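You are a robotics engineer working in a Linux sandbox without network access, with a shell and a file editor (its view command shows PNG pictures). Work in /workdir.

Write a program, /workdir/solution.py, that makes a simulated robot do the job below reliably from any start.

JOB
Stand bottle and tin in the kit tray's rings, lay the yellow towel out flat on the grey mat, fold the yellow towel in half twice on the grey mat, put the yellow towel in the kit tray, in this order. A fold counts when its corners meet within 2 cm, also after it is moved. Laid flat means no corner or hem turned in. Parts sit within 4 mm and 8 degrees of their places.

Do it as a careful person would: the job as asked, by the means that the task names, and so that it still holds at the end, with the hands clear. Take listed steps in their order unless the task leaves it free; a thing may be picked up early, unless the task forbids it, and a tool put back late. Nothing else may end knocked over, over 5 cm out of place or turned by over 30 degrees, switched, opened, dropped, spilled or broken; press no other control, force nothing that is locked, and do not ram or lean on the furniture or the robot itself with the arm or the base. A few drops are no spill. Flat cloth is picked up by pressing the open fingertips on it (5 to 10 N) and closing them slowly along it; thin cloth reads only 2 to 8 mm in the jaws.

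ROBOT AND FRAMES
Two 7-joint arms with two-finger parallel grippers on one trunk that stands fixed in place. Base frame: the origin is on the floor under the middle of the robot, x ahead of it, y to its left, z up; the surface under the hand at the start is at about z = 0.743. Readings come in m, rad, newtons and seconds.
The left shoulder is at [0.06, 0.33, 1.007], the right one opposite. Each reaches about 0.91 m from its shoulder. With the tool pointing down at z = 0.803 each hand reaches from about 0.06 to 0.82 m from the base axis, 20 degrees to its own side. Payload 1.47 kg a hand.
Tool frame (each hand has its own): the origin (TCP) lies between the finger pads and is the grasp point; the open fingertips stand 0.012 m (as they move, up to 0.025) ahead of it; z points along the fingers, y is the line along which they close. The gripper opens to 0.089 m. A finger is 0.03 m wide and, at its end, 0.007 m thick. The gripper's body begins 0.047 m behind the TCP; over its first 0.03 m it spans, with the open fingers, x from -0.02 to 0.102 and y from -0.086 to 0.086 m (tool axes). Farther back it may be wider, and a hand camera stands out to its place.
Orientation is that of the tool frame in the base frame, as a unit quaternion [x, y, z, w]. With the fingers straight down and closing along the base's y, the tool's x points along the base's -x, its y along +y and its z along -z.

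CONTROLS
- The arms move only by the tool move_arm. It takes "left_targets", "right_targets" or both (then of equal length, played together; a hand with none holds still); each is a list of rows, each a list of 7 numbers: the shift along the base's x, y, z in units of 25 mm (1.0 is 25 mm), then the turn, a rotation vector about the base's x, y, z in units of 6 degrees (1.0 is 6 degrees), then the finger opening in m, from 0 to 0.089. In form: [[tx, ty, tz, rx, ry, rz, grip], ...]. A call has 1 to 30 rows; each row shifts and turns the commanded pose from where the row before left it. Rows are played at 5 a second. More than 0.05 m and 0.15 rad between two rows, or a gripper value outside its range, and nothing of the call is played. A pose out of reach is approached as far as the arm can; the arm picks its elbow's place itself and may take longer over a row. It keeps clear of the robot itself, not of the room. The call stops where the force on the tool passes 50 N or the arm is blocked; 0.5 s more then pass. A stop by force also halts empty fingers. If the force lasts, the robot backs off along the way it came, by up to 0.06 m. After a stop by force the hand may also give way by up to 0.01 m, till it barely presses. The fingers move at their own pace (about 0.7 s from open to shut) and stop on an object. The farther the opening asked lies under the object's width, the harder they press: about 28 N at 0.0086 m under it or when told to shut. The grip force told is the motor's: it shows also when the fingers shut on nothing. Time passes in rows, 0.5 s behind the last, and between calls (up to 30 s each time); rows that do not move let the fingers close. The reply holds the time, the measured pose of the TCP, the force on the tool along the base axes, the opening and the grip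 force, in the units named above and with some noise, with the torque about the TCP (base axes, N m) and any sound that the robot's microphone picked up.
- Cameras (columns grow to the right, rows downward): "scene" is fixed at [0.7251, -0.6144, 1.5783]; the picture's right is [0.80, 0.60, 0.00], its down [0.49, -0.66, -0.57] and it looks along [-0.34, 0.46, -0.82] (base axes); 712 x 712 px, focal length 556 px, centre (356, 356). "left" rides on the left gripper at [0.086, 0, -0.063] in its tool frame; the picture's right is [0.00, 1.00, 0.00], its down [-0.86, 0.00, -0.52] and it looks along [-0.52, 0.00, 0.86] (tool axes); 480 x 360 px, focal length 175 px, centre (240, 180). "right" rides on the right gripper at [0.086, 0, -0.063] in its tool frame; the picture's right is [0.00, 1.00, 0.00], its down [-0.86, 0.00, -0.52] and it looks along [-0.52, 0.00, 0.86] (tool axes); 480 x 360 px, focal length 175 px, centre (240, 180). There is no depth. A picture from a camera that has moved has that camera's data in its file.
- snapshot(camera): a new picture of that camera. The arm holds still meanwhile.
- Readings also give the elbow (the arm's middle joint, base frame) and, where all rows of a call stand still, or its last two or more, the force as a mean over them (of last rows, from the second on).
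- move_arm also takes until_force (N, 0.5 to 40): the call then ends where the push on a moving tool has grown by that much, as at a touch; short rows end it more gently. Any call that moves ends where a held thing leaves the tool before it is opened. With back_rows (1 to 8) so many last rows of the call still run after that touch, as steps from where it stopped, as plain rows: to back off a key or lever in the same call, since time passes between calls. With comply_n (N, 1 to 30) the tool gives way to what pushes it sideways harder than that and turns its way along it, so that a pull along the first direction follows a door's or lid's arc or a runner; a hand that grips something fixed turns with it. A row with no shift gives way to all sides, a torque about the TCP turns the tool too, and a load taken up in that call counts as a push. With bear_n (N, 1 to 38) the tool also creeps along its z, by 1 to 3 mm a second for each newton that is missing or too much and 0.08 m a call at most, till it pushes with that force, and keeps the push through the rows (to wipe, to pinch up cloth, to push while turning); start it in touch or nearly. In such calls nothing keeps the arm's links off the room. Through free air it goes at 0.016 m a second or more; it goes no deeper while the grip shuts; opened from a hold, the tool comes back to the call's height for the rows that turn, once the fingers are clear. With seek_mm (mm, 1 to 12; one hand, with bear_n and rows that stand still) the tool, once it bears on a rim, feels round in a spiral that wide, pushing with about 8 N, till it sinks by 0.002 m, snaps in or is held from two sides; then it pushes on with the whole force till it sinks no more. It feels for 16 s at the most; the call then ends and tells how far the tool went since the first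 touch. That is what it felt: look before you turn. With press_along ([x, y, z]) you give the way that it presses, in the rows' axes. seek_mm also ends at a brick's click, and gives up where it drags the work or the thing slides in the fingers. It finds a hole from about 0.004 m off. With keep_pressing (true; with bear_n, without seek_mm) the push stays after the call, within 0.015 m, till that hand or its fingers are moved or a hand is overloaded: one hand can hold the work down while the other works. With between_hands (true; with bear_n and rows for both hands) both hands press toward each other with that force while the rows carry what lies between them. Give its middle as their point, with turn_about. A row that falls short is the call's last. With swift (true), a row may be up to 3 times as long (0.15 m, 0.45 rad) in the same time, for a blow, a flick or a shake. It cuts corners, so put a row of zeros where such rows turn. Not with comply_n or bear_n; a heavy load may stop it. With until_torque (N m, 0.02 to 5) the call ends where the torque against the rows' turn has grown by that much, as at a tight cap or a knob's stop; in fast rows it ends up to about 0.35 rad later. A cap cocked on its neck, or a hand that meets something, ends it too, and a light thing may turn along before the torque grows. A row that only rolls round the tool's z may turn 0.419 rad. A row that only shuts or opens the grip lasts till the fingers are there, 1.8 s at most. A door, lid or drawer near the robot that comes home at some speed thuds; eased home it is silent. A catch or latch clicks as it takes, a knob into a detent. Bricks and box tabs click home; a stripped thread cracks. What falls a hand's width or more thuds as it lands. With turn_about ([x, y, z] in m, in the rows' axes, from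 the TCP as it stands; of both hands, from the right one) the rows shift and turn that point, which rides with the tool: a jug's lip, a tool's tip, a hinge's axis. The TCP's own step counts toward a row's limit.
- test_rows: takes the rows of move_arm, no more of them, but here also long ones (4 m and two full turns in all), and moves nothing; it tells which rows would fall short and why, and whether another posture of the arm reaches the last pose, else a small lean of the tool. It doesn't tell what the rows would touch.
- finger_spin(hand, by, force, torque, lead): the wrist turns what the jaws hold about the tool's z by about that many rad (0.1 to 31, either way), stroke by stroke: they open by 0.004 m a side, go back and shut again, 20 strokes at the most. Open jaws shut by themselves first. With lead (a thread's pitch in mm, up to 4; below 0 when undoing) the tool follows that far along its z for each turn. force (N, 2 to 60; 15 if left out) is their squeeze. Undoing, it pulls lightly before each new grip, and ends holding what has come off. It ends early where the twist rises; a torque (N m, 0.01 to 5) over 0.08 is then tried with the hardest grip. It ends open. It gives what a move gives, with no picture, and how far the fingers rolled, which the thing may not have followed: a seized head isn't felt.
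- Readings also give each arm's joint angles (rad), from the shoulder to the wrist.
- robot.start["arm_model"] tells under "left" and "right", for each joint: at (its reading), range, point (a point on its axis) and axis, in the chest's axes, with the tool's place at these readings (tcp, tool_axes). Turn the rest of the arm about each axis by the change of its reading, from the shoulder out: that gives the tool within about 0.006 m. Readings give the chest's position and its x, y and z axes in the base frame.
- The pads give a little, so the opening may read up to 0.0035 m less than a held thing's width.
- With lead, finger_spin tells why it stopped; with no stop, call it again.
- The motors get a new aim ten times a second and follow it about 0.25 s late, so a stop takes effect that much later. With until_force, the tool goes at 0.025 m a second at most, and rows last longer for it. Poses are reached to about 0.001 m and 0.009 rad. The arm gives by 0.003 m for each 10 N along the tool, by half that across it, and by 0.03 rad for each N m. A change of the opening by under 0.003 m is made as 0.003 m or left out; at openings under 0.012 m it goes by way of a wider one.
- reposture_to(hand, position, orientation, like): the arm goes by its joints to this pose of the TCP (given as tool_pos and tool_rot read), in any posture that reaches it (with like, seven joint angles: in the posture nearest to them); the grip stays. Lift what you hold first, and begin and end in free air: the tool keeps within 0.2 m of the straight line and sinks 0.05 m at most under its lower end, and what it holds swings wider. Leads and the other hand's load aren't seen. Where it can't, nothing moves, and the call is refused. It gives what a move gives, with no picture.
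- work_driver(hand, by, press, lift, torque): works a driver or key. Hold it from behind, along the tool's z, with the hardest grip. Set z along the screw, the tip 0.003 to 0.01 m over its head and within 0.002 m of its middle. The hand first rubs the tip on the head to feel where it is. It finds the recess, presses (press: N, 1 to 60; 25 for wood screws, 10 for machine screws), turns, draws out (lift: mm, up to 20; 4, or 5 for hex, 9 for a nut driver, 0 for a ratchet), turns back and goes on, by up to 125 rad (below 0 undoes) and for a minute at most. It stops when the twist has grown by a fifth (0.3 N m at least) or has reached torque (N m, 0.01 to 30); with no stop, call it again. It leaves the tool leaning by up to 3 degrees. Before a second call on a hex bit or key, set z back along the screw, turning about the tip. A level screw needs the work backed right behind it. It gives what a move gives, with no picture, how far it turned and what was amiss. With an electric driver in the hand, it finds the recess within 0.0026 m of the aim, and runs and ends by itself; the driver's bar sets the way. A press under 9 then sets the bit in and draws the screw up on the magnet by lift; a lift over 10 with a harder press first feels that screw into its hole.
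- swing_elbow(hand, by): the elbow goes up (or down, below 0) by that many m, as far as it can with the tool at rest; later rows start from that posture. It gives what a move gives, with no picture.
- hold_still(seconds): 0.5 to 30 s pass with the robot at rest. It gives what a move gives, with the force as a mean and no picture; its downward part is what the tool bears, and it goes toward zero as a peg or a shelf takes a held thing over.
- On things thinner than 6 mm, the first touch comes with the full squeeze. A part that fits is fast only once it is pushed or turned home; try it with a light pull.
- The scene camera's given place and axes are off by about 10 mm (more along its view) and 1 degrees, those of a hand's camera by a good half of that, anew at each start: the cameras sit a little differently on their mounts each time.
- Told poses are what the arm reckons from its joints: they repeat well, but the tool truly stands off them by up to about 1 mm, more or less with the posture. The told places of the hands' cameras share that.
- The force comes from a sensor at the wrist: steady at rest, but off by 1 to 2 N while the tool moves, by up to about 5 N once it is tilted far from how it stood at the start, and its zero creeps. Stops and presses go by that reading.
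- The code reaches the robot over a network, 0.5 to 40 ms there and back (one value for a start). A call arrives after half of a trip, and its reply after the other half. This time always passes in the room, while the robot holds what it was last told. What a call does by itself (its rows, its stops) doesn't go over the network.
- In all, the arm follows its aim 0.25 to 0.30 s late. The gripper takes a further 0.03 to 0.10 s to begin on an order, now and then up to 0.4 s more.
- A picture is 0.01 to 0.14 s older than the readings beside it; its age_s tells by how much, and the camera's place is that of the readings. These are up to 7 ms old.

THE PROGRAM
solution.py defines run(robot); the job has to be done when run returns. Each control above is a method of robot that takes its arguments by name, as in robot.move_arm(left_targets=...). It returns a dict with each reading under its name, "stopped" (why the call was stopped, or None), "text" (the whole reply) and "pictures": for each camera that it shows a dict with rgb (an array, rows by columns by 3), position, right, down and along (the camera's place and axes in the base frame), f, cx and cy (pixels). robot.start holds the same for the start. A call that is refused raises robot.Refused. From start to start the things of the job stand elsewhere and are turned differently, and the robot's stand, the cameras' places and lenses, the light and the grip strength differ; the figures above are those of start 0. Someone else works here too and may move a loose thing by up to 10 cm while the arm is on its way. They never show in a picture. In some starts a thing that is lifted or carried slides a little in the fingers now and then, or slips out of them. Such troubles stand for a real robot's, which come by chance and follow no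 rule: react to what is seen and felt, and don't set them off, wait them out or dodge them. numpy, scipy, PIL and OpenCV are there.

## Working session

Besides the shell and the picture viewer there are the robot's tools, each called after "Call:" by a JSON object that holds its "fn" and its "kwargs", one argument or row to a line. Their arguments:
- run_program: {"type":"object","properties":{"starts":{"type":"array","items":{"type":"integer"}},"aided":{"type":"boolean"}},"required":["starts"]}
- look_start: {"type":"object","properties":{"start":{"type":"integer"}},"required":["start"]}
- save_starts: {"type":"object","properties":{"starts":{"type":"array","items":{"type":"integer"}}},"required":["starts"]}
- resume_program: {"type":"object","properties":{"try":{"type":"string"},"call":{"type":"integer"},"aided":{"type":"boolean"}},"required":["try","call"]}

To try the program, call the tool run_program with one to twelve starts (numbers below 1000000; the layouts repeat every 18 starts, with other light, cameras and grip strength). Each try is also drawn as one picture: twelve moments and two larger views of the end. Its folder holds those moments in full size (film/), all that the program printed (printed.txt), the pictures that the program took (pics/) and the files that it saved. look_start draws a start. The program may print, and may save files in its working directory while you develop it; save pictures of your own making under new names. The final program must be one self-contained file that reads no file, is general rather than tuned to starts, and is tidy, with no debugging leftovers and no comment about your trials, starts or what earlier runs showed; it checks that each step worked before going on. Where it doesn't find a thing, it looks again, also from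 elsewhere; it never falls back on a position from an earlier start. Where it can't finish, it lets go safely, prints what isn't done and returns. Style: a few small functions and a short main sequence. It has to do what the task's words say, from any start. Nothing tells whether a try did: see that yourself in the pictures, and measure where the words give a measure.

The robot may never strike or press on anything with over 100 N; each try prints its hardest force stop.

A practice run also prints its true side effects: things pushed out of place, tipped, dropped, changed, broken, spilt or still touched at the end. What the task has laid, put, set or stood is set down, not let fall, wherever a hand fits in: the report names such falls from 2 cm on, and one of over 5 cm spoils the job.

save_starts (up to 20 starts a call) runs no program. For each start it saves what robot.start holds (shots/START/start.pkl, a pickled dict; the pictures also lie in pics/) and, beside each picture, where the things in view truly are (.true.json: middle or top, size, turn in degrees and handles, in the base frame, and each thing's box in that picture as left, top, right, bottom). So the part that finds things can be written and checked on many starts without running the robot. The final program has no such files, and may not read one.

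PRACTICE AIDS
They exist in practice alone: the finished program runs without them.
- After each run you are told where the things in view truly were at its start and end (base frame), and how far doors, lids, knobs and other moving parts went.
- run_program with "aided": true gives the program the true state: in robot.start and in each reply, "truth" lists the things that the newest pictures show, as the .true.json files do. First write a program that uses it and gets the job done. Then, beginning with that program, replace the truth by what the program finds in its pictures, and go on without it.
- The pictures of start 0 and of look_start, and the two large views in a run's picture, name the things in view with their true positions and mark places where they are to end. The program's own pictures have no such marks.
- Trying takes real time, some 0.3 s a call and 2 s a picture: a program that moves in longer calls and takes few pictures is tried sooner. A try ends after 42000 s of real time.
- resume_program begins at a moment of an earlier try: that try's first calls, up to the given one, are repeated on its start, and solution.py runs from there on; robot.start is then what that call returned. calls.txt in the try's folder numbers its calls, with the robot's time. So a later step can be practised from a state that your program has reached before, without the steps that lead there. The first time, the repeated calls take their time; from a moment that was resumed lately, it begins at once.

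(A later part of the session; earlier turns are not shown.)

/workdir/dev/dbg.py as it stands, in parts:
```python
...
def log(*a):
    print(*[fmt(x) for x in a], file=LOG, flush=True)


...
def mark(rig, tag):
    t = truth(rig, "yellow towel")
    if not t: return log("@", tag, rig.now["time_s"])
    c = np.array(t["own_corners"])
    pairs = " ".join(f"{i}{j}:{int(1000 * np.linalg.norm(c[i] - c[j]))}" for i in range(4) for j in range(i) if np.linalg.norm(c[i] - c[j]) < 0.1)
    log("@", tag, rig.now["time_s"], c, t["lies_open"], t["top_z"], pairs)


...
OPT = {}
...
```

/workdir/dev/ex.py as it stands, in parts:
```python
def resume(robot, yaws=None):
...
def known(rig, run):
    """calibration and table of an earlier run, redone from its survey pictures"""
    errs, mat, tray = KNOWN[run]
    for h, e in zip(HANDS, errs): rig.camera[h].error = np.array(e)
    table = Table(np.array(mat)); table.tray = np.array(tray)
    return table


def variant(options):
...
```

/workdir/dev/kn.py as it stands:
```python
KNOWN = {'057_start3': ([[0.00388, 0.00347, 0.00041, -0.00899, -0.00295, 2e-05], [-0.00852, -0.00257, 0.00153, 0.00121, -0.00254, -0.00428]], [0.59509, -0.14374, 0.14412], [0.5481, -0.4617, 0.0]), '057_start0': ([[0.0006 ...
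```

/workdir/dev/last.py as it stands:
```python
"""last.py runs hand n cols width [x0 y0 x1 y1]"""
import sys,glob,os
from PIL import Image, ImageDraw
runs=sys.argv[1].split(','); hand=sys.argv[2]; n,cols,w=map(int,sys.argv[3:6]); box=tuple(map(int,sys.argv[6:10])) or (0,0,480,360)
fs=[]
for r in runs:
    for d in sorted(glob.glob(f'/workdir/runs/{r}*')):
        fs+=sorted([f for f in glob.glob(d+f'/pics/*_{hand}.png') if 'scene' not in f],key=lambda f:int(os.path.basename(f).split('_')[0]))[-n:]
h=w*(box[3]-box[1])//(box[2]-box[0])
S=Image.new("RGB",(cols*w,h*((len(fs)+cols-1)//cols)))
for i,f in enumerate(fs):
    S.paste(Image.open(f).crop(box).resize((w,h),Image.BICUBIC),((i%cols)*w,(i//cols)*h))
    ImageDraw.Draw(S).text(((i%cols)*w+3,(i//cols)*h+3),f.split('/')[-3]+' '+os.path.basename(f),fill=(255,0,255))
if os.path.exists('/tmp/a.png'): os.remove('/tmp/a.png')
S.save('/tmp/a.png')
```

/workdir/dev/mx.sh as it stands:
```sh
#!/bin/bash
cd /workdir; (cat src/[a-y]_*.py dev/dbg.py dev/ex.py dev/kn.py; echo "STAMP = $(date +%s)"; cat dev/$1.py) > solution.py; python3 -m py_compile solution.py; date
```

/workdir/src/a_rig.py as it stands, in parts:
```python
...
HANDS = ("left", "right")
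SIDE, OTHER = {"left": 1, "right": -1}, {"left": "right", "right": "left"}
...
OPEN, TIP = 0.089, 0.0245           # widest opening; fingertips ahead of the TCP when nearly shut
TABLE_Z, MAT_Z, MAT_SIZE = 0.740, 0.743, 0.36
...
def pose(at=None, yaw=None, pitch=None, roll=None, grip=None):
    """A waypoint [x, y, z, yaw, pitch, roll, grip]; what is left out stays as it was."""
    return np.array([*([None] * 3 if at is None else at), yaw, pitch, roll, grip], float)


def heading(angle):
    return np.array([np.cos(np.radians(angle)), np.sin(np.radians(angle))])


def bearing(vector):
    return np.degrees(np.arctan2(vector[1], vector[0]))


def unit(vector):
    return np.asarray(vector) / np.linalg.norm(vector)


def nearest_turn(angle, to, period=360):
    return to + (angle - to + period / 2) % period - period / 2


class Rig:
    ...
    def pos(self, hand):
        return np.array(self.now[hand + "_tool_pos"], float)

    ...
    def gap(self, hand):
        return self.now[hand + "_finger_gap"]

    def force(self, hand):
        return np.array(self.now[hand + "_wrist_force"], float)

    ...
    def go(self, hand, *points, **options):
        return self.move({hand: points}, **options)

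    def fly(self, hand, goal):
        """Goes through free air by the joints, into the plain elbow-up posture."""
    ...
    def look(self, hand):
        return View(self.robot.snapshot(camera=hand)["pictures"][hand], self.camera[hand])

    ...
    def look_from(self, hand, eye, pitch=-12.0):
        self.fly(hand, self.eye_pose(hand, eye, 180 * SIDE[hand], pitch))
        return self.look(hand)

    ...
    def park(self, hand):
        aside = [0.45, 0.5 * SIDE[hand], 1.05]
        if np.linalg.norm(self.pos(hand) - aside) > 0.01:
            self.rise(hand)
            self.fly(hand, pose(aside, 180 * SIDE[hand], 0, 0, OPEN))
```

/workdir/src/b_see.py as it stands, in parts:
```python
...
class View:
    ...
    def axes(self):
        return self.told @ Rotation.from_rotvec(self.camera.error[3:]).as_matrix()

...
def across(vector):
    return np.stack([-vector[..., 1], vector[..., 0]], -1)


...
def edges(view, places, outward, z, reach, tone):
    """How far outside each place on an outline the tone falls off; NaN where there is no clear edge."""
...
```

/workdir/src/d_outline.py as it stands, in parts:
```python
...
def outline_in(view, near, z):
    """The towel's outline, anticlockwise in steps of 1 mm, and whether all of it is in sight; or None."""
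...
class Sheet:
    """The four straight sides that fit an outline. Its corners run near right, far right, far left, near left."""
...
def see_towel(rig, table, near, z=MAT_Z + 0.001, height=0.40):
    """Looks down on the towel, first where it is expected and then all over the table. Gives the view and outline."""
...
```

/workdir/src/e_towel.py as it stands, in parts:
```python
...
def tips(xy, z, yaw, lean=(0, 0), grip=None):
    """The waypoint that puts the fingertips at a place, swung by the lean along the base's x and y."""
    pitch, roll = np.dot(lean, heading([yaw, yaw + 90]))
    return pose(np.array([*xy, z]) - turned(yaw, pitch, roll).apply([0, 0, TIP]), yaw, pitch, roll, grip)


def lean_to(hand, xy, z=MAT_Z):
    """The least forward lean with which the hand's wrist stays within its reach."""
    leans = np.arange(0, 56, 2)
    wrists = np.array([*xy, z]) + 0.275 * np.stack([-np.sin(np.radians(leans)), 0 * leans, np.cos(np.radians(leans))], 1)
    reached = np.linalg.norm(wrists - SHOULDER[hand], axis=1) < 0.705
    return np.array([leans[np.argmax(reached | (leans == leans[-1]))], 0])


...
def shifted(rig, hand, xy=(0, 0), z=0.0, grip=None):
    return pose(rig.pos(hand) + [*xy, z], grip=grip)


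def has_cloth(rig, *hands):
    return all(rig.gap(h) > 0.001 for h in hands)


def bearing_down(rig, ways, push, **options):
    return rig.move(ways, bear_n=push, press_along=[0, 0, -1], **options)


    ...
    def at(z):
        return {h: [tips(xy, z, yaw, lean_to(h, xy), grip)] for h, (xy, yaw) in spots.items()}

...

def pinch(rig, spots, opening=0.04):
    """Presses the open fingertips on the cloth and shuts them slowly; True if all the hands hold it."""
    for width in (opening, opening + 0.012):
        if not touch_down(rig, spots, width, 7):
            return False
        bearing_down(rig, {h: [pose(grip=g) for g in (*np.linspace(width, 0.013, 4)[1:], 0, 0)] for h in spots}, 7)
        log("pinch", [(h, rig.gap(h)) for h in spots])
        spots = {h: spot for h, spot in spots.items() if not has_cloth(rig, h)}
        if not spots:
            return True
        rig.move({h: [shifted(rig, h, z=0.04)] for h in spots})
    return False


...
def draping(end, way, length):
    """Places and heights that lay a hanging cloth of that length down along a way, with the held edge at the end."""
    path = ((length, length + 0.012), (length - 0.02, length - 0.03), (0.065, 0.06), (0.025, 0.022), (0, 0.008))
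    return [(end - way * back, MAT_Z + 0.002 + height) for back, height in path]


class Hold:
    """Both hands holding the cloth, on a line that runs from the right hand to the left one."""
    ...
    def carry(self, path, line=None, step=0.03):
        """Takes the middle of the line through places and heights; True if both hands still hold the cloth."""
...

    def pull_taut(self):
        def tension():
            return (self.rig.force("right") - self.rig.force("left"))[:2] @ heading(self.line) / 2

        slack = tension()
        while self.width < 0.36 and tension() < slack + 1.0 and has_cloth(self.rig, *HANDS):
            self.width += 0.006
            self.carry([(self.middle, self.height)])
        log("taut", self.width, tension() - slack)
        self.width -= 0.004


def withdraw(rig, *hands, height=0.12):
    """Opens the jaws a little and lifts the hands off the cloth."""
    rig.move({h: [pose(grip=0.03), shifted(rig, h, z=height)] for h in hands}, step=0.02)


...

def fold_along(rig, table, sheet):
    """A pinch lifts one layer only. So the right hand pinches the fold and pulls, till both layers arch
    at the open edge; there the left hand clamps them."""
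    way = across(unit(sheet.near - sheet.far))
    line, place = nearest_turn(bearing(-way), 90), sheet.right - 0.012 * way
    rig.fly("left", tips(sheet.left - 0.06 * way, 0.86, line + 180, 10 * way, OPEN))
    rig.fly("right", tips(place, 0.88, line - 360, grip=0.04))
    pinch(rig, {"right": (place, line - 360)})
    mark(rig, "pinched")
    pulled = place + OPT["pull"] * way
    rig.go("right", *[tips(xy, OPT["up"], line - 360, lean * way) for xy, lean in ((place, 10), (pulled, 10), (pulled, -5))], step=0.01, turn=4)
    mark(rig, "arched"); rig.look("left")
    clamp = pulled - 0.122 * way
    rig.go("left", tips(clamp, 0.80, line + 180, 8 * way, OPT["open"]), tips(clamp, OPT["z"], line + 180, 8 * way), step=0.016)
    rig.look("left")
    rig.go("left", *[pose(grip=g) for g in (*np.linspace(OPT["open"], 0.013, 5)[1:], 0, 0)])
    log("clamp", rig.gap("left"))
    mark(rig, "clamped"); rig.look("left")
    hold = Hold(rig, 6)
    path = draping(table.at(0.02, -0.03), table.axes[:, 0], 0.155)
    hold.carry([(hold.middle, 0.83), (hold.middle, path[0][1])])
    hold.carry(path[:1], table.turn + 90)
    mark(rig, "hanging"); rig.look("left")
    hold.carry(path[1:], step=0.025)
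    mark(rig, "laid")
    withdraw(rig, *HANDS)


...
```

View /tmp/a.png

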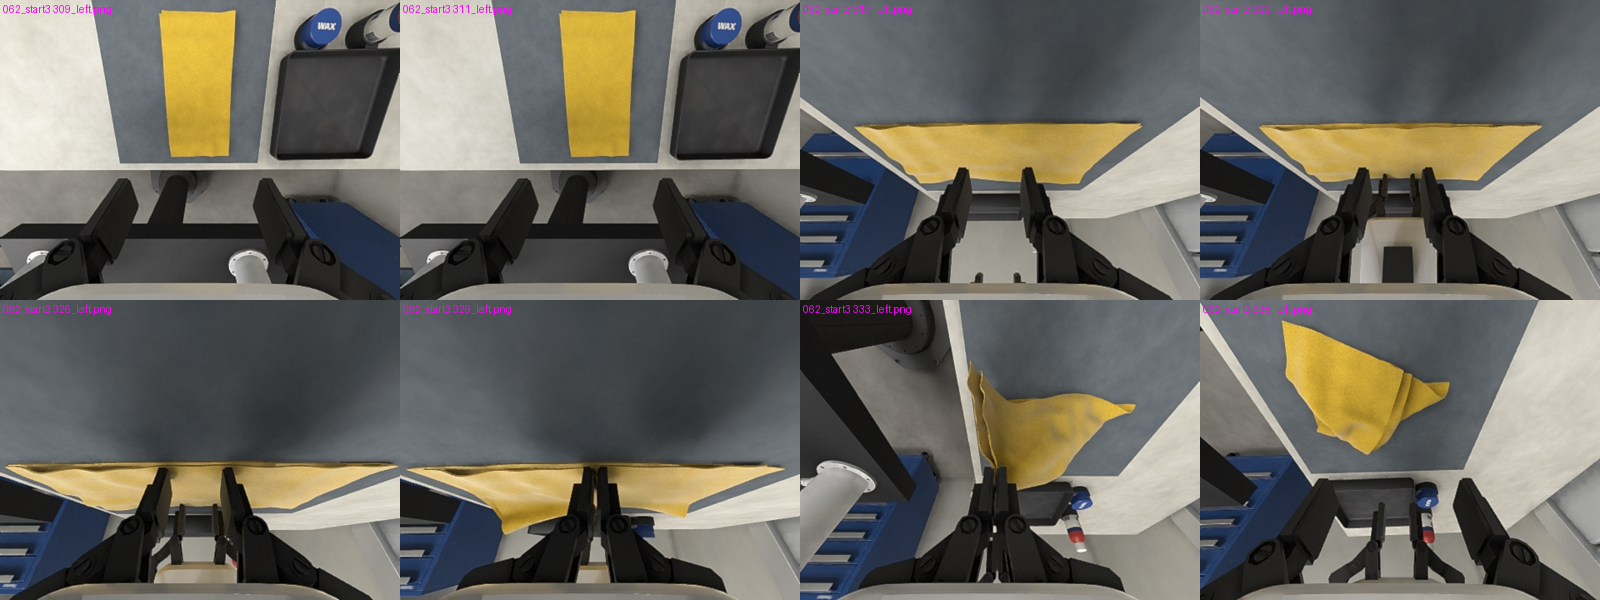

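```bash
cd /workdir && python3 dev/last.py 062 left 6 2 780 140 130 340 250
```

```text
(no output)
```

View /tmp/a.png

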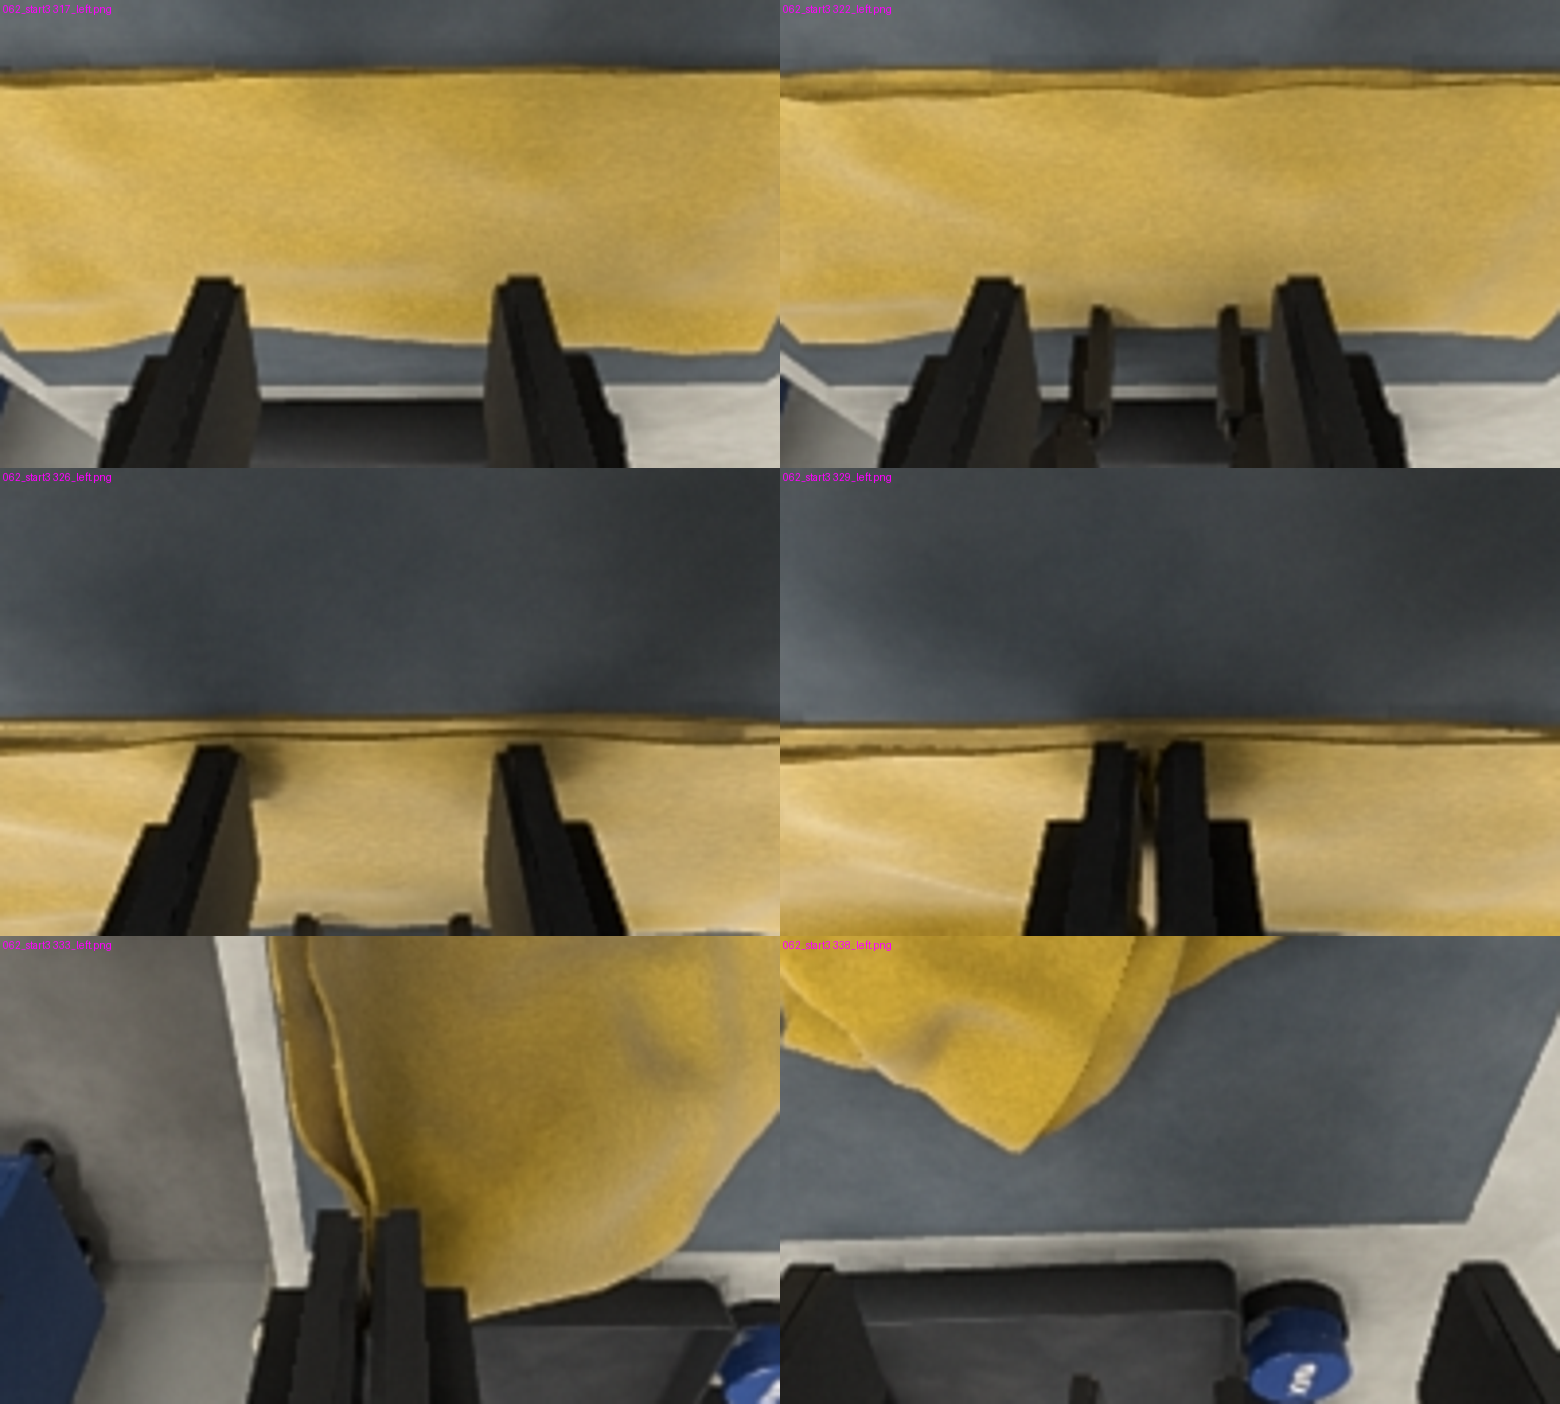

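```bash
cd /workdir && grep -h -A8 "fold_along" runs/057_*/log.txt runs/059*/log.txt runs/060*/log.txt | grep -E "^(pinch|clamp)" | tr '\n' ' '; cat > dev/y4.py <<'EOF'
def fold_strip(rig, table, sheet):
    O = OPT
    way = across(unit(sheet.near - sheet.far))
    line = nearest_turn(bearing(-way), 90)
    def H(hand, corner, z, lean, grip=None):
        out, up = 0.015 * heading(lean); inward = SIDE[hand] * way
        return tips(corner + out * inward, z + abs(up), line + (180 if hand == "left" else -360), lean * inward, grip)
    def seen(hand, edge, z):
        places = edge + np.linspace(-0.01, 0.01, 5)[:, None] * across(way)
        return edge - SIDE[hand] * way * np.nanmedian(edges(rig.look(hand), places, -SIDE[hand] * way[None], z, 0.01, yellowness))
    rig.fly("right", H("right", sheet.right + 0.03 * way, 0.82, O["rl"], O["g"]))
    rig.fly("left", H("left", sheet.left - 0.01 * way, 0.80, 0, O["g"]))
    hem = seen("left", sheet.left, MAT_Z + 0.001)
    corner = hem + O["inset"] * way
    start = corner - O["drag"] * way
    rig.go("left", H("left", start, 0.755, O["l0"]), step=0.02)
    rig.go("left", H("left", start, 0.740, O["l0"]), until_force=3, step=0.004)
    z = rig.pos("left")[2] - H("left", start, 0, O["l0"])[2]
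    log("z", z, hem - sheet.left); rig.look("left")
    bearing_down(rig, {"left": [pose(), H("left", corner, z, O["l0"])]}, 4, step=0.004)
    rig.look("left"); mark(rig, "dragged")
    z = rig.pos("left")[2] - H("left", start, 0, O["l0"])[2]
    bearing_down(rig, {"left": [H("left", corner, z - 0.001, O["lean"])]}, 4, step=0.015, turn=4)
    rig.look("left")
    rig.go("right", H("right", sheet.right + 0.005 * way, 0.79, O["rl"]))
    spine = seen("right", sheet.right, MAT_Z + 0.002) - O["sp"] * way
    rig.go("right", H("right", spine, 0.76, O["rl"]), step=0.02)
    rig.go("right", H("right", spine, 0.740, O["rl"]), until_force=4, step=0.004)
    rig.look("right")
    bearing_down(rig, {h: [pose()] * 3 + [pose(grip=g) for g in (*np.linspace(O["g"], 0.013, 4)[1:], 0, 0)] for h in HANDS}, 7)
    log("pinch", rig.gap("left"), rig.gap("right")); mark(rig, "pinched"); rig.look("left"); rig.look("right")
    hold = Hold(rig, 10)
    path = draping(table.at(0.02, -0.03), table.axes[:, 0], 0.155)
    hold.carry([(hold.middle, 0.83), (hold.middle, path[0][1])])
    hold.carry(path[:1], table.turn + 90)
    log("gaps", rig.gap("left"), rig.gap("right")); mark(rig, "hanging"); rig.look("left"); rig.look("right")
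    hold.carry(path[1:], step=0.025)
    withdraw(rig, *HANDS)


def run(robot):
    variant([dict(sp=0.001, rl=20, l0=0, lean=20, drag=0.012, inset=0.002, g=0.04)])
    rig = resume(robot); table = known(rig, "057_start3")
    sheet = Sheet(outline_in(rig.look("left"), table.middle, MAT_Z + 0.003)[0])
    fold_strip(rig, table, sheet)
    mark(rig, "RESULT")
    rig.go("left", pose(rig.pos("left") + [0, -0.04, 0.02], grip=OPEN)); rig.look("left")
EOF
dev/mx.sh y4
cat > dev/both.py <<'EOF'
"""both.py run first cols width [box]: the hand pictures of a run after the resume point, in order"""
import sys,glob,os
from PIL import Image, ImageDraw
runs=sys.argv[1].split(','); sel=sys.argv[2]; cols,w=map(int,sys.argv[3:5]); box=tuple(map(int,sys.argv[5:9])) or (0,0,480,360)
fs=[]
for r in runs:
    for d in sorted(glob.glob(f'/workdir/runs/{r}*')):
        a=sorted([f for f in glob.glob(d+'/pics/*.png') if 'scene' not in f],key=lambda f:int(os.path.basename(f).split('_')[0]))
        fs+= a[-int(sel):] if ',' not in sel else [a[int(i)] for i in sel.split(',') if i]
h=w*(box[3]-box[1])//(box[2]-box[0])
S=Image.new("RGB",(cols*w,h*((len(fs)+cols-1)//cols)))
for i,f in enumerate(fs):
    S.paste(Image.open(f).crop(box if not (i==len(fs)-1 and len(runs)==1 and 0) else (0,0,480,360)).resize((w,h),Image.BICUBIC),((i%cols)*w,(i//cols)*h))
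    ImageDraw.Draw(S).text(((i%cols)*w+3,(i//cols)*h+3),f.split('/')[-3][:3]+' '+os.path.basename(f)[:-4],fill=(255,0,255))
if os.path.exists('/tmp/a.png'): os.remove('/tmp/a.png')
S.save('/tmp/a.png')
EOF
```

```text
pinch [[right .0084 [.4558 -.0482 .7697]]] clamp .004 pinch [[right .008 [.6092 -.1427 .7702]]] clamp . pinch [[right .008 [.5024 .0047 .7702]]] clamp .0036 pinch [[right .0085]] clamp .0032 pinch [[right .008]] clamp .0053 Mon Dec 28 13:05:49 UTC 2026
```

Call:
{"fn": "resume_program", "kwargs": {
  "try": "060_start3",
  "call": 264,
  "aided": true
}}

```text
start 3: the program ran to its end; ended at 377 s after 36 calls; force stops 0; side effects: none; picture: runs/063_start3/film.png
truly, at the start (base frame, m): polish bottle middle [0.846, -0.016, 0.801], turned 137.0 degrees; wax tin middle [0.715, 0.279, 0.76], turned -62.0 degrees; yellow towel middle [0.551, 0.187, 0.758], its own corners [[0.512, 0.303, 0.741], [0.544, 0.19, 0.741], [0.454, 0.096, 0.741], [0.655, 0.164, 0.741]], 31% lying open; grey mat top [0.595, -0.145, 0.743], turned -90.0 degrees; kit tray top [0.548, -0.463, 0.744], turned -90.0 degrees; kit tray middle [0.581, -0.463, 0.757], turned -90.0 degrees
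truly, at the end (base frame, m): polish bottle middle [0.694, -0.504, 0.805], turned 120.0 degrees; wax tin middle [0.693, -0.402, 0.764], turned -93.0 degrees; yellow towel middle [0.563, -0.176, 0.752], its own corners [[0.487, -0.113, 0.744], [0.49, -0.111, 0.744], [0.534, -0.101, 0.744], [0.552, -0.103, 0.744]], 24% lying open; grey mat top [0.595, -0.145, 0.743], turned -90.0 degrees; kit tray top [0.548, -0.461, 0.744], turned -89.0 degrees; kit tray middle [0.58, -0.46, 0.757], turned -89.0 degrees
```

```bash
cd /workdir; cat runs/063_start3/log.txt; python3 dev/both.py 063 12 4 380 130 90 350 260
```

```text
OPT 0 {'sp': 0.001, 'rl': 20, 'l0': 0, 'lean': 20, 'drag': 0.012, 'inset': 0.002, 'g': 0.04} 13:05:59
z .7459 [. -.0031]
@ dragged 354.7 [[.437 -.101 .746] [.442 -.101 .744] [.738 -.102 .746] [.729 -.098 .747]] .5 .756 10:5 32:9
pinch .0032 .0045
@ pinched 367.8 [[.453 -.105 .745] [.455 -.102 .744] [.722 -.096 .746] [.712 -.098 .746]] .46 .768 10:3 32:10
gaps .0027 .002
@ hanging 371.1 [[.433 -.122 .781] [.434 -.118 .782] [.473 -.102 .785] [.489 -.103 .798]] .12 .928 10:4 20:44 21:42 30:61 31:59 32:20
@ RESULT 376.4 [[.487 -.113 .744] [.49 -.111 .744] [.534 -.101 .744] [.552 -.103 .744]] .24 .772 10:3 20:48 21:45 30:65 31:62 32:18
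```

View /tmp/a.png

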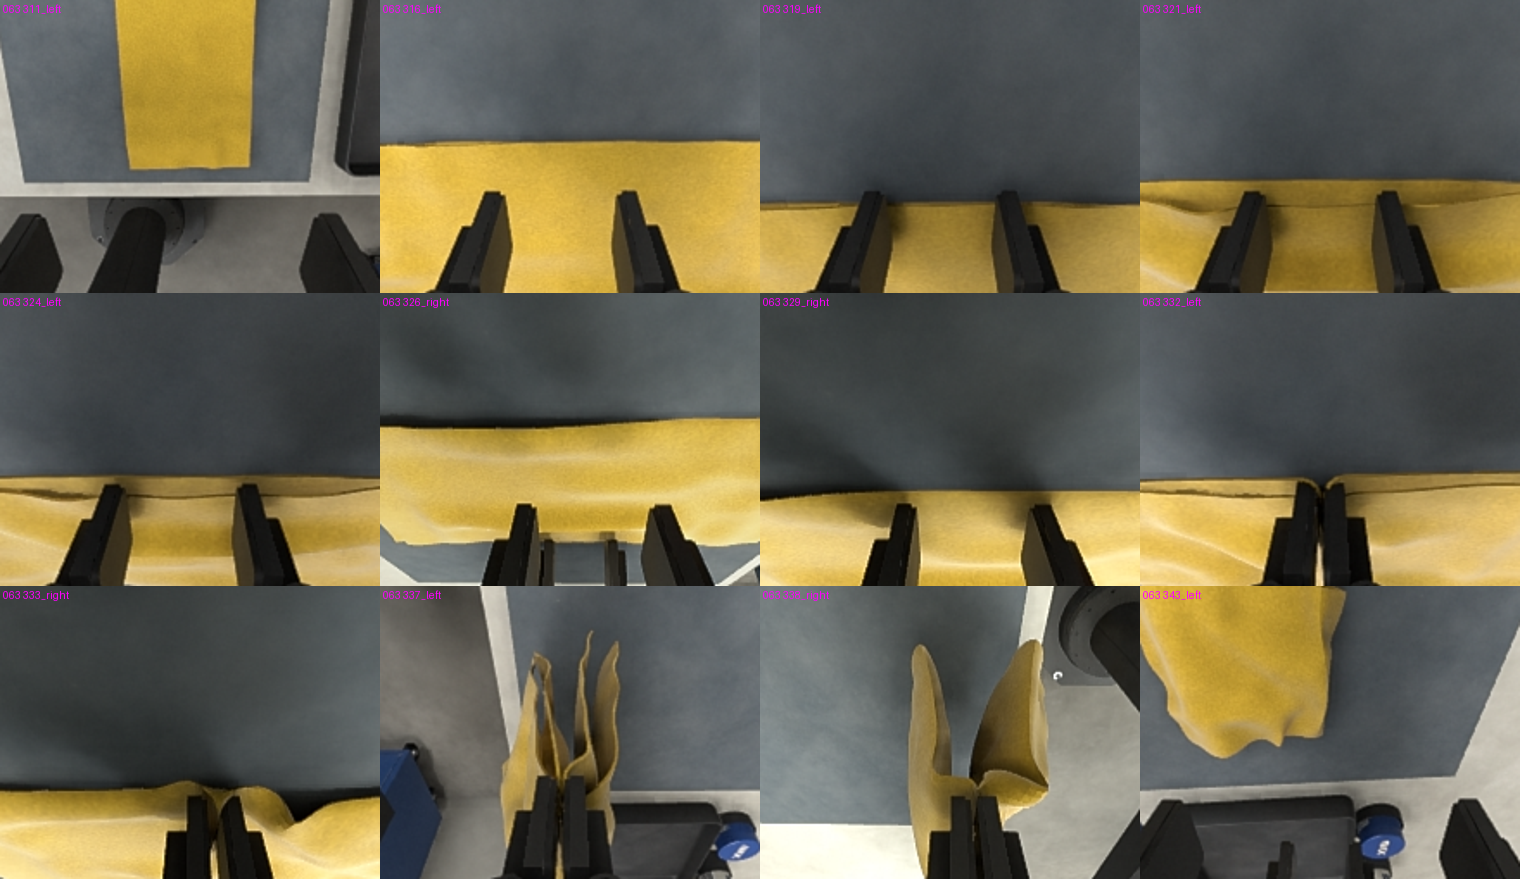

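```bash
cd /workdir && ls runs/063_start3/pics | grep png | tail -16 | tr '\n' ' '; python3 - <<'EOF'
from PIL import Image
import glob,os
d='/workdir/runs/063_start3/pics/'
sc=sorted(glob.glob(d+'*scene.png'),key=lambda f:int(os.path.basename(f).split('_')[0]))[-3:]
S=Image.new("RGB",(1500,900))
for i,f in enumerate(sc): S.paste(Image.open(f).crop((330,300,560,510)).resize((500,450),Image.BICUBIC),(i*500,0))
for i,f in enumerate(['337_left','338_right','343_left']): S.paste(Image.open(d+f+'.png').crop((120,20,360,236)).resize((500,450),Image.BICUBIC),(i*500,450))
S.save('/tmp/a.png')
EOF
```

```text
311_left.png 316_left.png 319_left.png 321_left.png 322_scene.png 324_left.png 326_right.png 329_right.png 331_scene.png 332_left.png 333_right.png 336_scene.png 337_left.png 338_right.png 341_scene.png 343_left.png 
```

View /tmp/a.png

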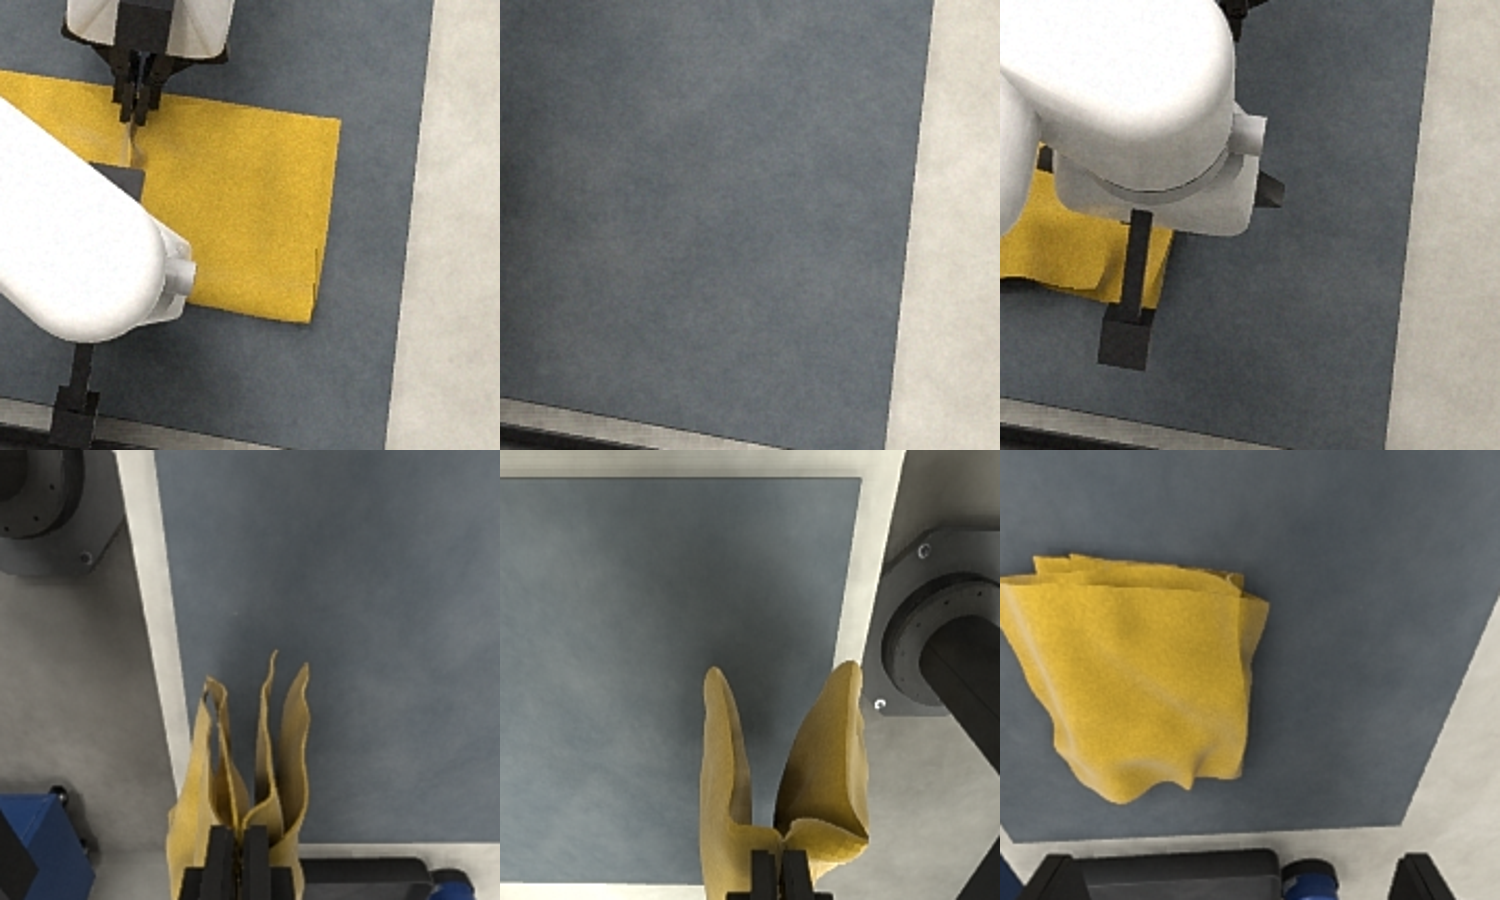

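```bash
cd /workdir && python3 - <<'EOF'
s=open('dev/y4.py').read()
s=s.replace("""    path = draping(table.at(0.02, -0.03), table.axes[:, 0], 0.155)
""","""    path = [(table.at(a, -0.03), MAT_Z + h) for a, h in O["path"]]
""")
s=s.replace("""    hold.carry(path[1:], step=0.025)
""","""    hold.carry(path[1:-1], step=0.025)
    mark(rig, "dragged"); rig.look("left"); rig.look("right")
    hold.carry(path[-1:], step=0.025)
""")
s=s.replace("""variant([dict(sp=0.001, rl=20, l0=0, lean=20, drag=0.012, inset=0.002, g=0.04)])""","""variant([dict(sp=0.001, rl=20, l0=0, lean=20, drag=0.012, inset=0.002, g=0.04, path=((-0.17, 0.17), (-0.15, 0.125), (-0.07, 0.06), (0.0, 0.03), (0.1, 0.02), (0.12, 0.01))),
             dict(sp=-0.002, rl=10, drag=0.009, g=0.034)])""")
s=s.replace('rig.go("left", pose(rig.pos("left") + [0, -0.04, 0.02], grip=OPEN))','rig.go("left", pose(rig.pos("left") + [-0.06, -0.02, 0.02], grip=OPEN))')
open('dev/y4.py','w').write(s)
EOF
dev/mx.sh y4
```

```text
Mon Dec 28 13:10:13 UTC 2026
```

Call:
{"fn": "resume_program", "kwargs": {
  "try": "060_start3",
  "call": 264,
  "aided": true
}}

```text
start 3: the program ran to its end; ended at 381 s after 40 calls; force stops 0; side effects: none; picture: runs/064_start3/film.png
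truly, at the start (base frame, m): polish bottle middle [0.846, -0.016, 0.801], turned 137.0 degrees; wax tin middle [0.715, 0.279, 0.76], turned -62.0 degrees; yellow towel middle [0.551, 0.187, 0.758], its own corners [[0.512, 0.303, 0.741], [0.544, 0.19, 0.741], [0.454, 0.096, 0.741], [0.655, 0.164, 0.741]], 31% lying open; grey mat top [0.595, -0.145, 0.743], turned -90.0 degrees; kit tray top [0.548, -0.463, 0.744], turned -90.0 degrees; kit tray middle [0.581, -0.463, 0.757], turned -90.0 degrees
truly, at the end (base frame, m): polish bottle middle [0.694, -0.504, 0.805], turned 120.0 degrees; wax tin middle [0.693, -0.402, 0.764], turned -93.0 degrees; yellow towel middle [0.658, -0.175, 0.75], its own corners [[0.581, -0.113, 0.746], [0.583, -0.11, 0.745], [0.587, -0.102, 0.744], [0.604, -0.106, 0.744]], 25% lying open; grey mat top [0.595, -0.145, 0.743], turned -90.0 degrees; kit tray top [0.548, -0.461, 0.744], turned -89.0 degrees; kit tray middle [0.58, -0.46, 0.757], turned -89.0 degrees
```

Call:
{"fn": "resume_program", "kwargs": {
  "try": "060_start3",
  "call": 264,
  "aided": true
}}

```text
start 3: the program ran to its end; ended at 380 s after 40 calls; force stops 0; side effects: none; picture: runs/065_start3/film.png
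truly, at the start (base frame, m): polish bottle middle [0.846, -0.016, 0.801], turned 137.0 degrees; wax tin middle [0.715, 0.279, 0.76], turned -62.0 degrees; yellow towel middle [0.551, 0.187, 0.758], its own corners [[0.512, 0.303, 0.741], [0.544, 0.19, 0.741], [0.454, 0.096, 0.741], [0.655, 0.164, 0.741]], 31% lying open; grey mat top [0.595, -0.145, 0.743], turned -90.0 degrees; kit tray top [0.548, -0.463, 0.744], turned -90.0 degrees; kit tray middle [0.581, -0.463, 0.757], turned -90.0 degrees
truly, at the end (base frame, m): polish bottle middle [0.694, -0.504, 0.805], turned 120.0 degrees; wax tin middle [0.693, -0.402, 0.764], turned -93.0 degrees; yellow towel middle [0.657, -0.179, 0.747], its own corners [[0.584, -0.108, 0.747], [0.583, -0.11, 0.746], [0.583, -0.115, 0.744], [0.596, -0.111, 0.744]], 25% lying open; grey mat top [0.595, -0.145, 0.743], turned -90.0 degrees; kit tray top [0.548, -0.461, 0.744], turned -89.0 degrees; kit tray middle [0.58, -0.46, 0.757], turned -89.0 degrees
```

```bash
cd /workdir; cat runs/06[45]_start3/log.txt; python3 dev/both.py 064,065 7 7 220 130 20 350 260
```

```text
OPT 0 {'sp': 0.001, 'rl': 20, 'l0': 0, 'lean': 20, 'drag': 0.012, 'inset': 0.002, 'g': 0.04, 'path': ((-0.17, 0.17), (-0.15, 0.125), (-0.07, 0.06), (0.0, 0.03), (0.1, 0.02), (0.12, 0.01))} 13:10:25
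z .7456 [. -.003]
@ dragged 354.2 [[.437 -.101 .746] [.442 -.101 .744] [.738 -.102 .746] [.729 -.097 .747]] .5 .755 10:5 32:10
pinch .0053 .0053
@ pinched 367.0 [[.451 -.105 .745] [.453 -.103 .744] [.722 -.097 .746] [.713 -.098 .746]] .46 .767 10:3 32:9
gaps .0027 .002
@ hanging 372.2 [[.405 -.106 .781] [.405 -.101 .78] [.443 -.094 .779] [.467 -.101 .795]] .12 .926 10:5 20:39 21:38 30:63 31:63 32:29
@ dragged 375.8 [[.564 -.111 .746] [.568 -.108 .746] [.571 -.103 .744] [.59 -.106 .744]] .24 .776 10:5 20:10 21:6 30:26 31:22 32:19
@ RESULT 379.8 [[.581 -.113 .746] [.583 -.11 .745] [.587 -.102 .744] [.604 -.106 .744]] .25 .774 10:3 20:12 21:9 30:24 31:21 32:17
OPT 1 {'sp': -0.002, 'rl': 10, 'drag': 0.009, 'g': 0.034} 13:15:22
refused right [.58 -.27 .85 -270.0 10.0 -. .03] it found no way there; nothing moved
z .7466 [. -.0029]
@ dragged 355.1 [[.436 -.101 .746] [.442 -.101 .744] [.738 -.102 .746] [.731 -.098 .747]] .5 .753 10:6 32:8
pinch .0047 .004
@ pinched 367.9 [[.45 -.108 .745] [.451 -.105 .744] [.722 -.097 .746] [.715 -.096 .746]] .47 .765 10:3 32:7
gaps .0045 .0025
@ hanging 371.8 [[.417 -.105 .777] [.417 -.105 .771] [.438 -.106 .769] [.444 -.108 .778]] .09 .924 10:6 20:22 21:21 30:27 31:28 32:11
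@ dragged 375.4 [[.566 -.108 .748] [.565 -.11 .747] [.566 -.113 .744] [.58 -.11 .744]] .24 .773 10:2 20:6 21:4 30:14 31:15 32:14
@ RESULT 379.4 [[.584 -.108 .747] [.583 -.11 .746] [.583 -.115 .744] [.596 -.111 .744]] .25 .763 10:2 20:7 21:5 30:12 31:13 32:13
```

View /tmp/a.png

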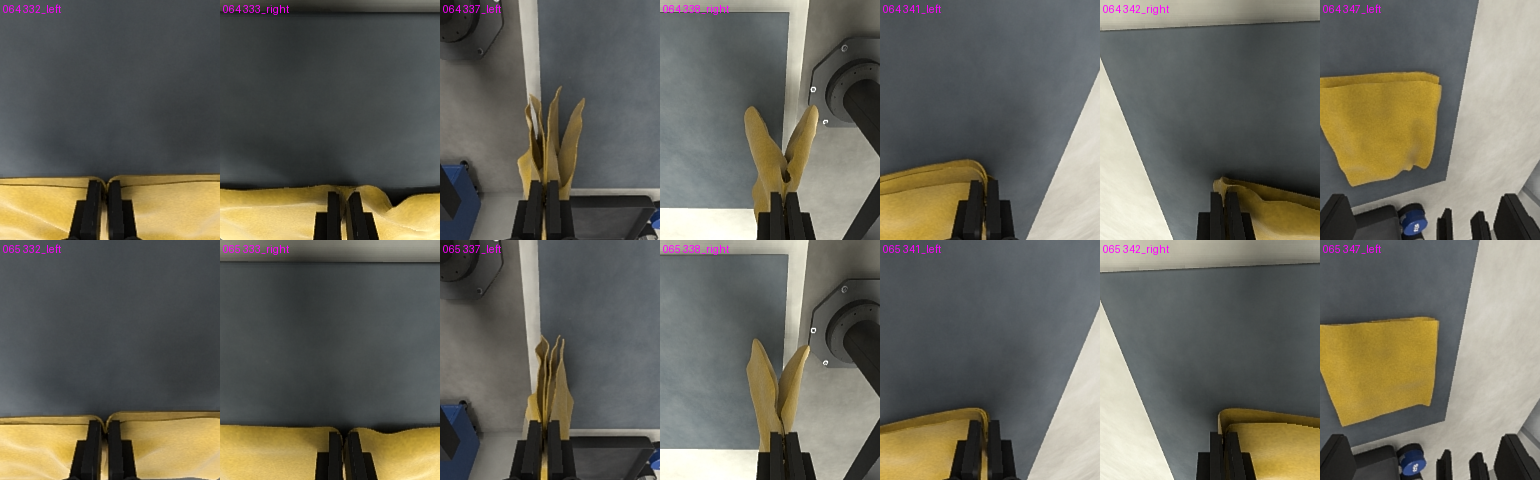

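```bash
cd /workdir
python3 - <<'EOF'
s=open('src/e_towel.py').read()
i=s.index("def fold_along")
s=s[:i]+'''def hem_at(view, place, inward):
    """Where the towel's edge is, near a place."""
    places = place + np.linspace(-0.01, 0.01, 5)[:, None] * across(inward)
    offsets = edges(view, places, -inward[None], MAT_Z + 0.002, 0.01, yellowness)
    return place - inward * np.median(np.nan_to_num(offsets))


def fold_along(rig, table, sheet):
    """Lifts the doubled towel by its middle line. A pinch takes only the layer that it touches, so the left hand
    first pushes the upper hem back a little and then tips its fingers' corners onto the lower one."""
    way, opening = across(unit(sheet.near - sheet.far)), OPT["g"]
    line = nearest_turn(bearing(-way), 90)

    def corner_at(hand, xy, z, lean):
        inward, (back, up) = SIDE[hand] * way, 0.015 * heading(lean)
        return tips(xy + back * inward, z + up, line + (180 if hand == "left" else -360), lean * inward, opening)

    def touch(hand, xy, lean):
        rig.go(hand, corner_at(hand, xy, 0.76, lean), step=0.02)
        rig.go(hand, corner_at(hand, xy, 0.74, lean), until_force=3, step=0.004)

    rig.fly("right", corner_at("right", sheet.right + 0.03 * way, 0.86, 20))
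    rig.fly("left", corner_at("left", sheet.left - 0.01 * way, 0.80, 0))
    hem = hem_at(rig.look("left"), sheet.left, way) + 0.002 * way
    touch("left", hem - OPT["drag"] * way, 0)
    bearing_down(rig, {"left": [pose(), shifted(rig, "left", OPT["drag"] * way)]}, 4, step=0.004)
    bearing_down(rig, {"left": [corner_at("left", hem, rig.pos("left")[2] - TIP - 0.001, 20)]}, 4, step=0.015, turn=4)
    rig.go("right", corner_at("right", sheet.right + 0.005 * way, 0.79, OPT["rl"]))
    touch("right", hem_at(rig.look("right"), sheet.right, -way) - OPT["sp"] * way, OPT["rl"])
    bearing_down(rig, {h: [pose()] * 3 + shutting(opening) for h in HANDS}, 7)
    log("pinch", rig.gap("left"), rig.gap("right")); mark(rig, "pinched"); rig.look("left"); rig.look("right")
    if has_cloth(rig, *HANDS):
        Hold(rig, 10).drape(table.at(-0.12, -0.03), -table.axes[:, 0], table.turn + 90)
    withdraw(rig, *HANDS)


def drag_to_tray(rig, table, sheet):
    """Nips the side where both halves of the first fold lie and draws the towel over the tray's wall,
    so that it never hangs free."""
    way = unit(sheet.left - sheet.right)
    yaw, opening, lean = bearing(way) - 270, OPT["bite"] + 0.008, OPT["roll"] * way
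    rig.park("left")
    rig.fly("right", tips(sheet.right, 0.82, yaw, lean, opening))
    inner = hem_at(rig.look("right"), sheet.right, way) + OPT["bite"] * way
    rig.go("right", tips(inner - way * opening / 2, 0.77, yaw, lean), step=0.02)
    rig.go("right", tips(inner - way * opening / 2, 0.742, yaw, lean), until_force=3, step=0.004)
    log("down", rig.pos("right"), rig.force("right")); rig.look("right")
    bearing_down(rig, {"right": [shifted(rig, "right", way * (opening - p[6]) / 2, 0, p[6]) for p in shutting(opening)]}, OPT["push"])
    log("nip", rig.gap("right"), rig.pos("right"))
    mark(rig, "nipped"); rig.look("right")
    along = heading(table.tray[2] + 90)
    end = table.tray[:2] - (0.074 - OPT["bite"] / 2) * along
    path = ((inner - 0.01 * way, 0.77), (inner - 0.05 * way, 0.795), (end + 0.17 * along, 0.795), (end + 0.05 * along, 0.79), (end + 0.02 * along, 0.765), (end, 0.753))
    ways = [tips(xy, z, table.tray[2] - 180, lean_to("right", xy)) for xy, z in path]
    rig.go("right", *ways[:3], step=0.02)
    mark(rig, "over"); rig.look("right")
    rig.go("right", *ways[3:], step=0.02)
    mark(rig, "laid"); rig.look("right")
    withdraw(rig, "right")
'''
s=s.replace('''def pinch(rig, spots, opening=0.04):''','''def shutting(opening):
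    return [pose(grip=g) for g in (*np.linspace(opening, 0.013, 4)[1:], 0, 0)]


def pinch(rig, spots, opening=0.04):''')
s=s.replace('''{h: [pose(grip=g) for g in (*np.linspace(width, 0.013, 4)[1:], 0, 0)] for h in spots}, 7)''','''{h: shutting(width) for h in spots}, 7)''')
s=s.replace('''    def pull_taut(self):''','''    def drape(self, end, way, line):
        """Lifts the cloth till it hangs doubled, and draws it out on the mat with the fold leading."""
        path = ((0.24, 0.17), (0.22, 0.125), (0.14, 0.06), (0.08, 0.03), (0.02, 0.02), (0, 0.01))
        path = [(end - way * back, MAT_Z + height) for back, height in path]
        self.carry([(self.middle, 0.83), (self.middle, path[0][1])])
        self.carry(path[:1], line)
        log("gaps", self.rig.gap("left"), self.rig.gap("right")); mark(self.rig, "hanging"); self.rig.look("left"); self.rig.look("right")
        self.carry(path[1:], step=0.025)

    def pull_taut(self):''')
open('src/e_towel.py','w').write(s)
EOF
cat > dev/y5.py <<'EOF'
def run(robot):
    variant([dict(sp=-0.002, rl=10, drag=0.009, g=0.034, bite=0.022, roll=10, push=3),
             dict(bite=0.032, roll=8, drag=0.007)])
    rig = resume(robot); table = known(rig, "057_start3")
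    sheet = Sheet(outline_in(rig.look("left"), table.middle, MAT_Z + 0.003)[0])
    fold_along(rig, table, sheet)
    mark(rig, "FOLDED")
    sheet = Sheet(see_towel(rig, table, table.at(-0.047, -0.045), MAT_Z + 0.004, 0.3)[1])
    log(sheet.corners, sheet.size, sheet.flaw)
    drag_to_tray(rig, table, sheet)
    mark(rig, "RESULT")
    rig.look_from("right", [*table.tray[:2], 1.0])
EOF
dev/mx.sh y5
```

```text
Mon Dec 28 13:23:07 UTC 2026
```

Call:
{"fn": "resume_program", "kwargs": {
  "try": "060_start3",
  "call": 264,
  "aided": true
}}

```text
start 3: the program ran to its end; ended at 404 s after 55 calls; force stops 0; side effects: none; picture: runs/066_start3/film.png
truly, at the start (base frame, m): polish bottle middle [0.846, -0.016, 0.801], turned 137.0 degrees; wax tin middle [0.715, 0.279, 0.76], turned -62.0 degrees; yellow towel middle [0.551, 0.187, 0.758], its own corners [[0.512, 0.303, 0.741], [0.544, 0.19, 0.741], [0.454, 0.096, 0.741], [0.655, 0.164, 0.741]], 31% lying open; grey mat top [0.595, -0.145, 0.743], turned -90.0 degrees; kit tray top [0.548, -0.463, 0.744], turned -90.0 degrees; kit tray middle [0.581, -0.463, 0.757], turned -90.0 degrees
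truly, at the end (base frame, m): polish bottle middle [0.694, -0.504, 0.805], turned 120.0 degrees; wax tin middle [0.693, -0.402, 0.764], turned -93.0 degrees; yellow towel middle [0.541, -0.172, 0.749], its own corners [[0.604, -0.105, 0.744], [0.61, -0.106, 0.745], [0.618, -0.103, 0.749], [0.609, -0.099, 0.75]], 25% lying open; grey mat top [0.595, -0.145, 0.743], turned -90.0 degrees; kit tray top [0.548, -0.461, 0.744], turned -89.0 degrees; kit tray middle [0.58, -0.46, 0.757], turned -89.0 degrees
```

Call:
{"fn": "resume_program", "kwargs": {
  "try": "060_start3",
  "call": 264,
  "aided": true
}}

```text
start 3: the program ran to its end; ended at 405 s after 55 calls; force stops 0; side effects: none; picture: runs/067_start3/film.png
truly, at the start (base frame, m): polish bottle middle [0.846, -0.016, 0.801], turned 137.0 degrees; wax tin middle [0.715, 0.279, 0.76], turned -62.0 degrees; yellow towel middle [0.551, 0.187, 0.758], its own corners [[0.512, 0.303, 0.741], [0.544, 0.19, 0.741], [0.454, 0.096, 0.741], [0.655, 0.164, 0.741]], 31% lying open; grey mat top [0.595, -0.145, 0.743], turned -90.0 degrees; kit tray top [0.548, -0.463, 0.744], turned -90.0 degrees; kit tray middle [0.581, -0.463, 0.757], turned -90.0 degrees
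truly, at the end (base frame, m): polish bottle middle [0.694, -0.504, 0.805], turned 120.0 degrees; wax tin middle [0.693, -0.402, 0.764], turned -93.0 degrees; yellow towel middle [0.556, -0.429, 0.757], its own corners [[0.598, -0.313, 0.76], [0.585, -0.311, 0.761], [0.629, -0.394, 0.748], [0.61, -0.395, 0.747]], 33% lying open; grey mat top [0.595, -0.145, 0.743], turned -90.0 degrees; kit tray top [0.548, -0.461, 0.744], turned -89.0 degrees; kit tray middle [0.58, -0.46, 0.757], turned -89.0 degrees
```

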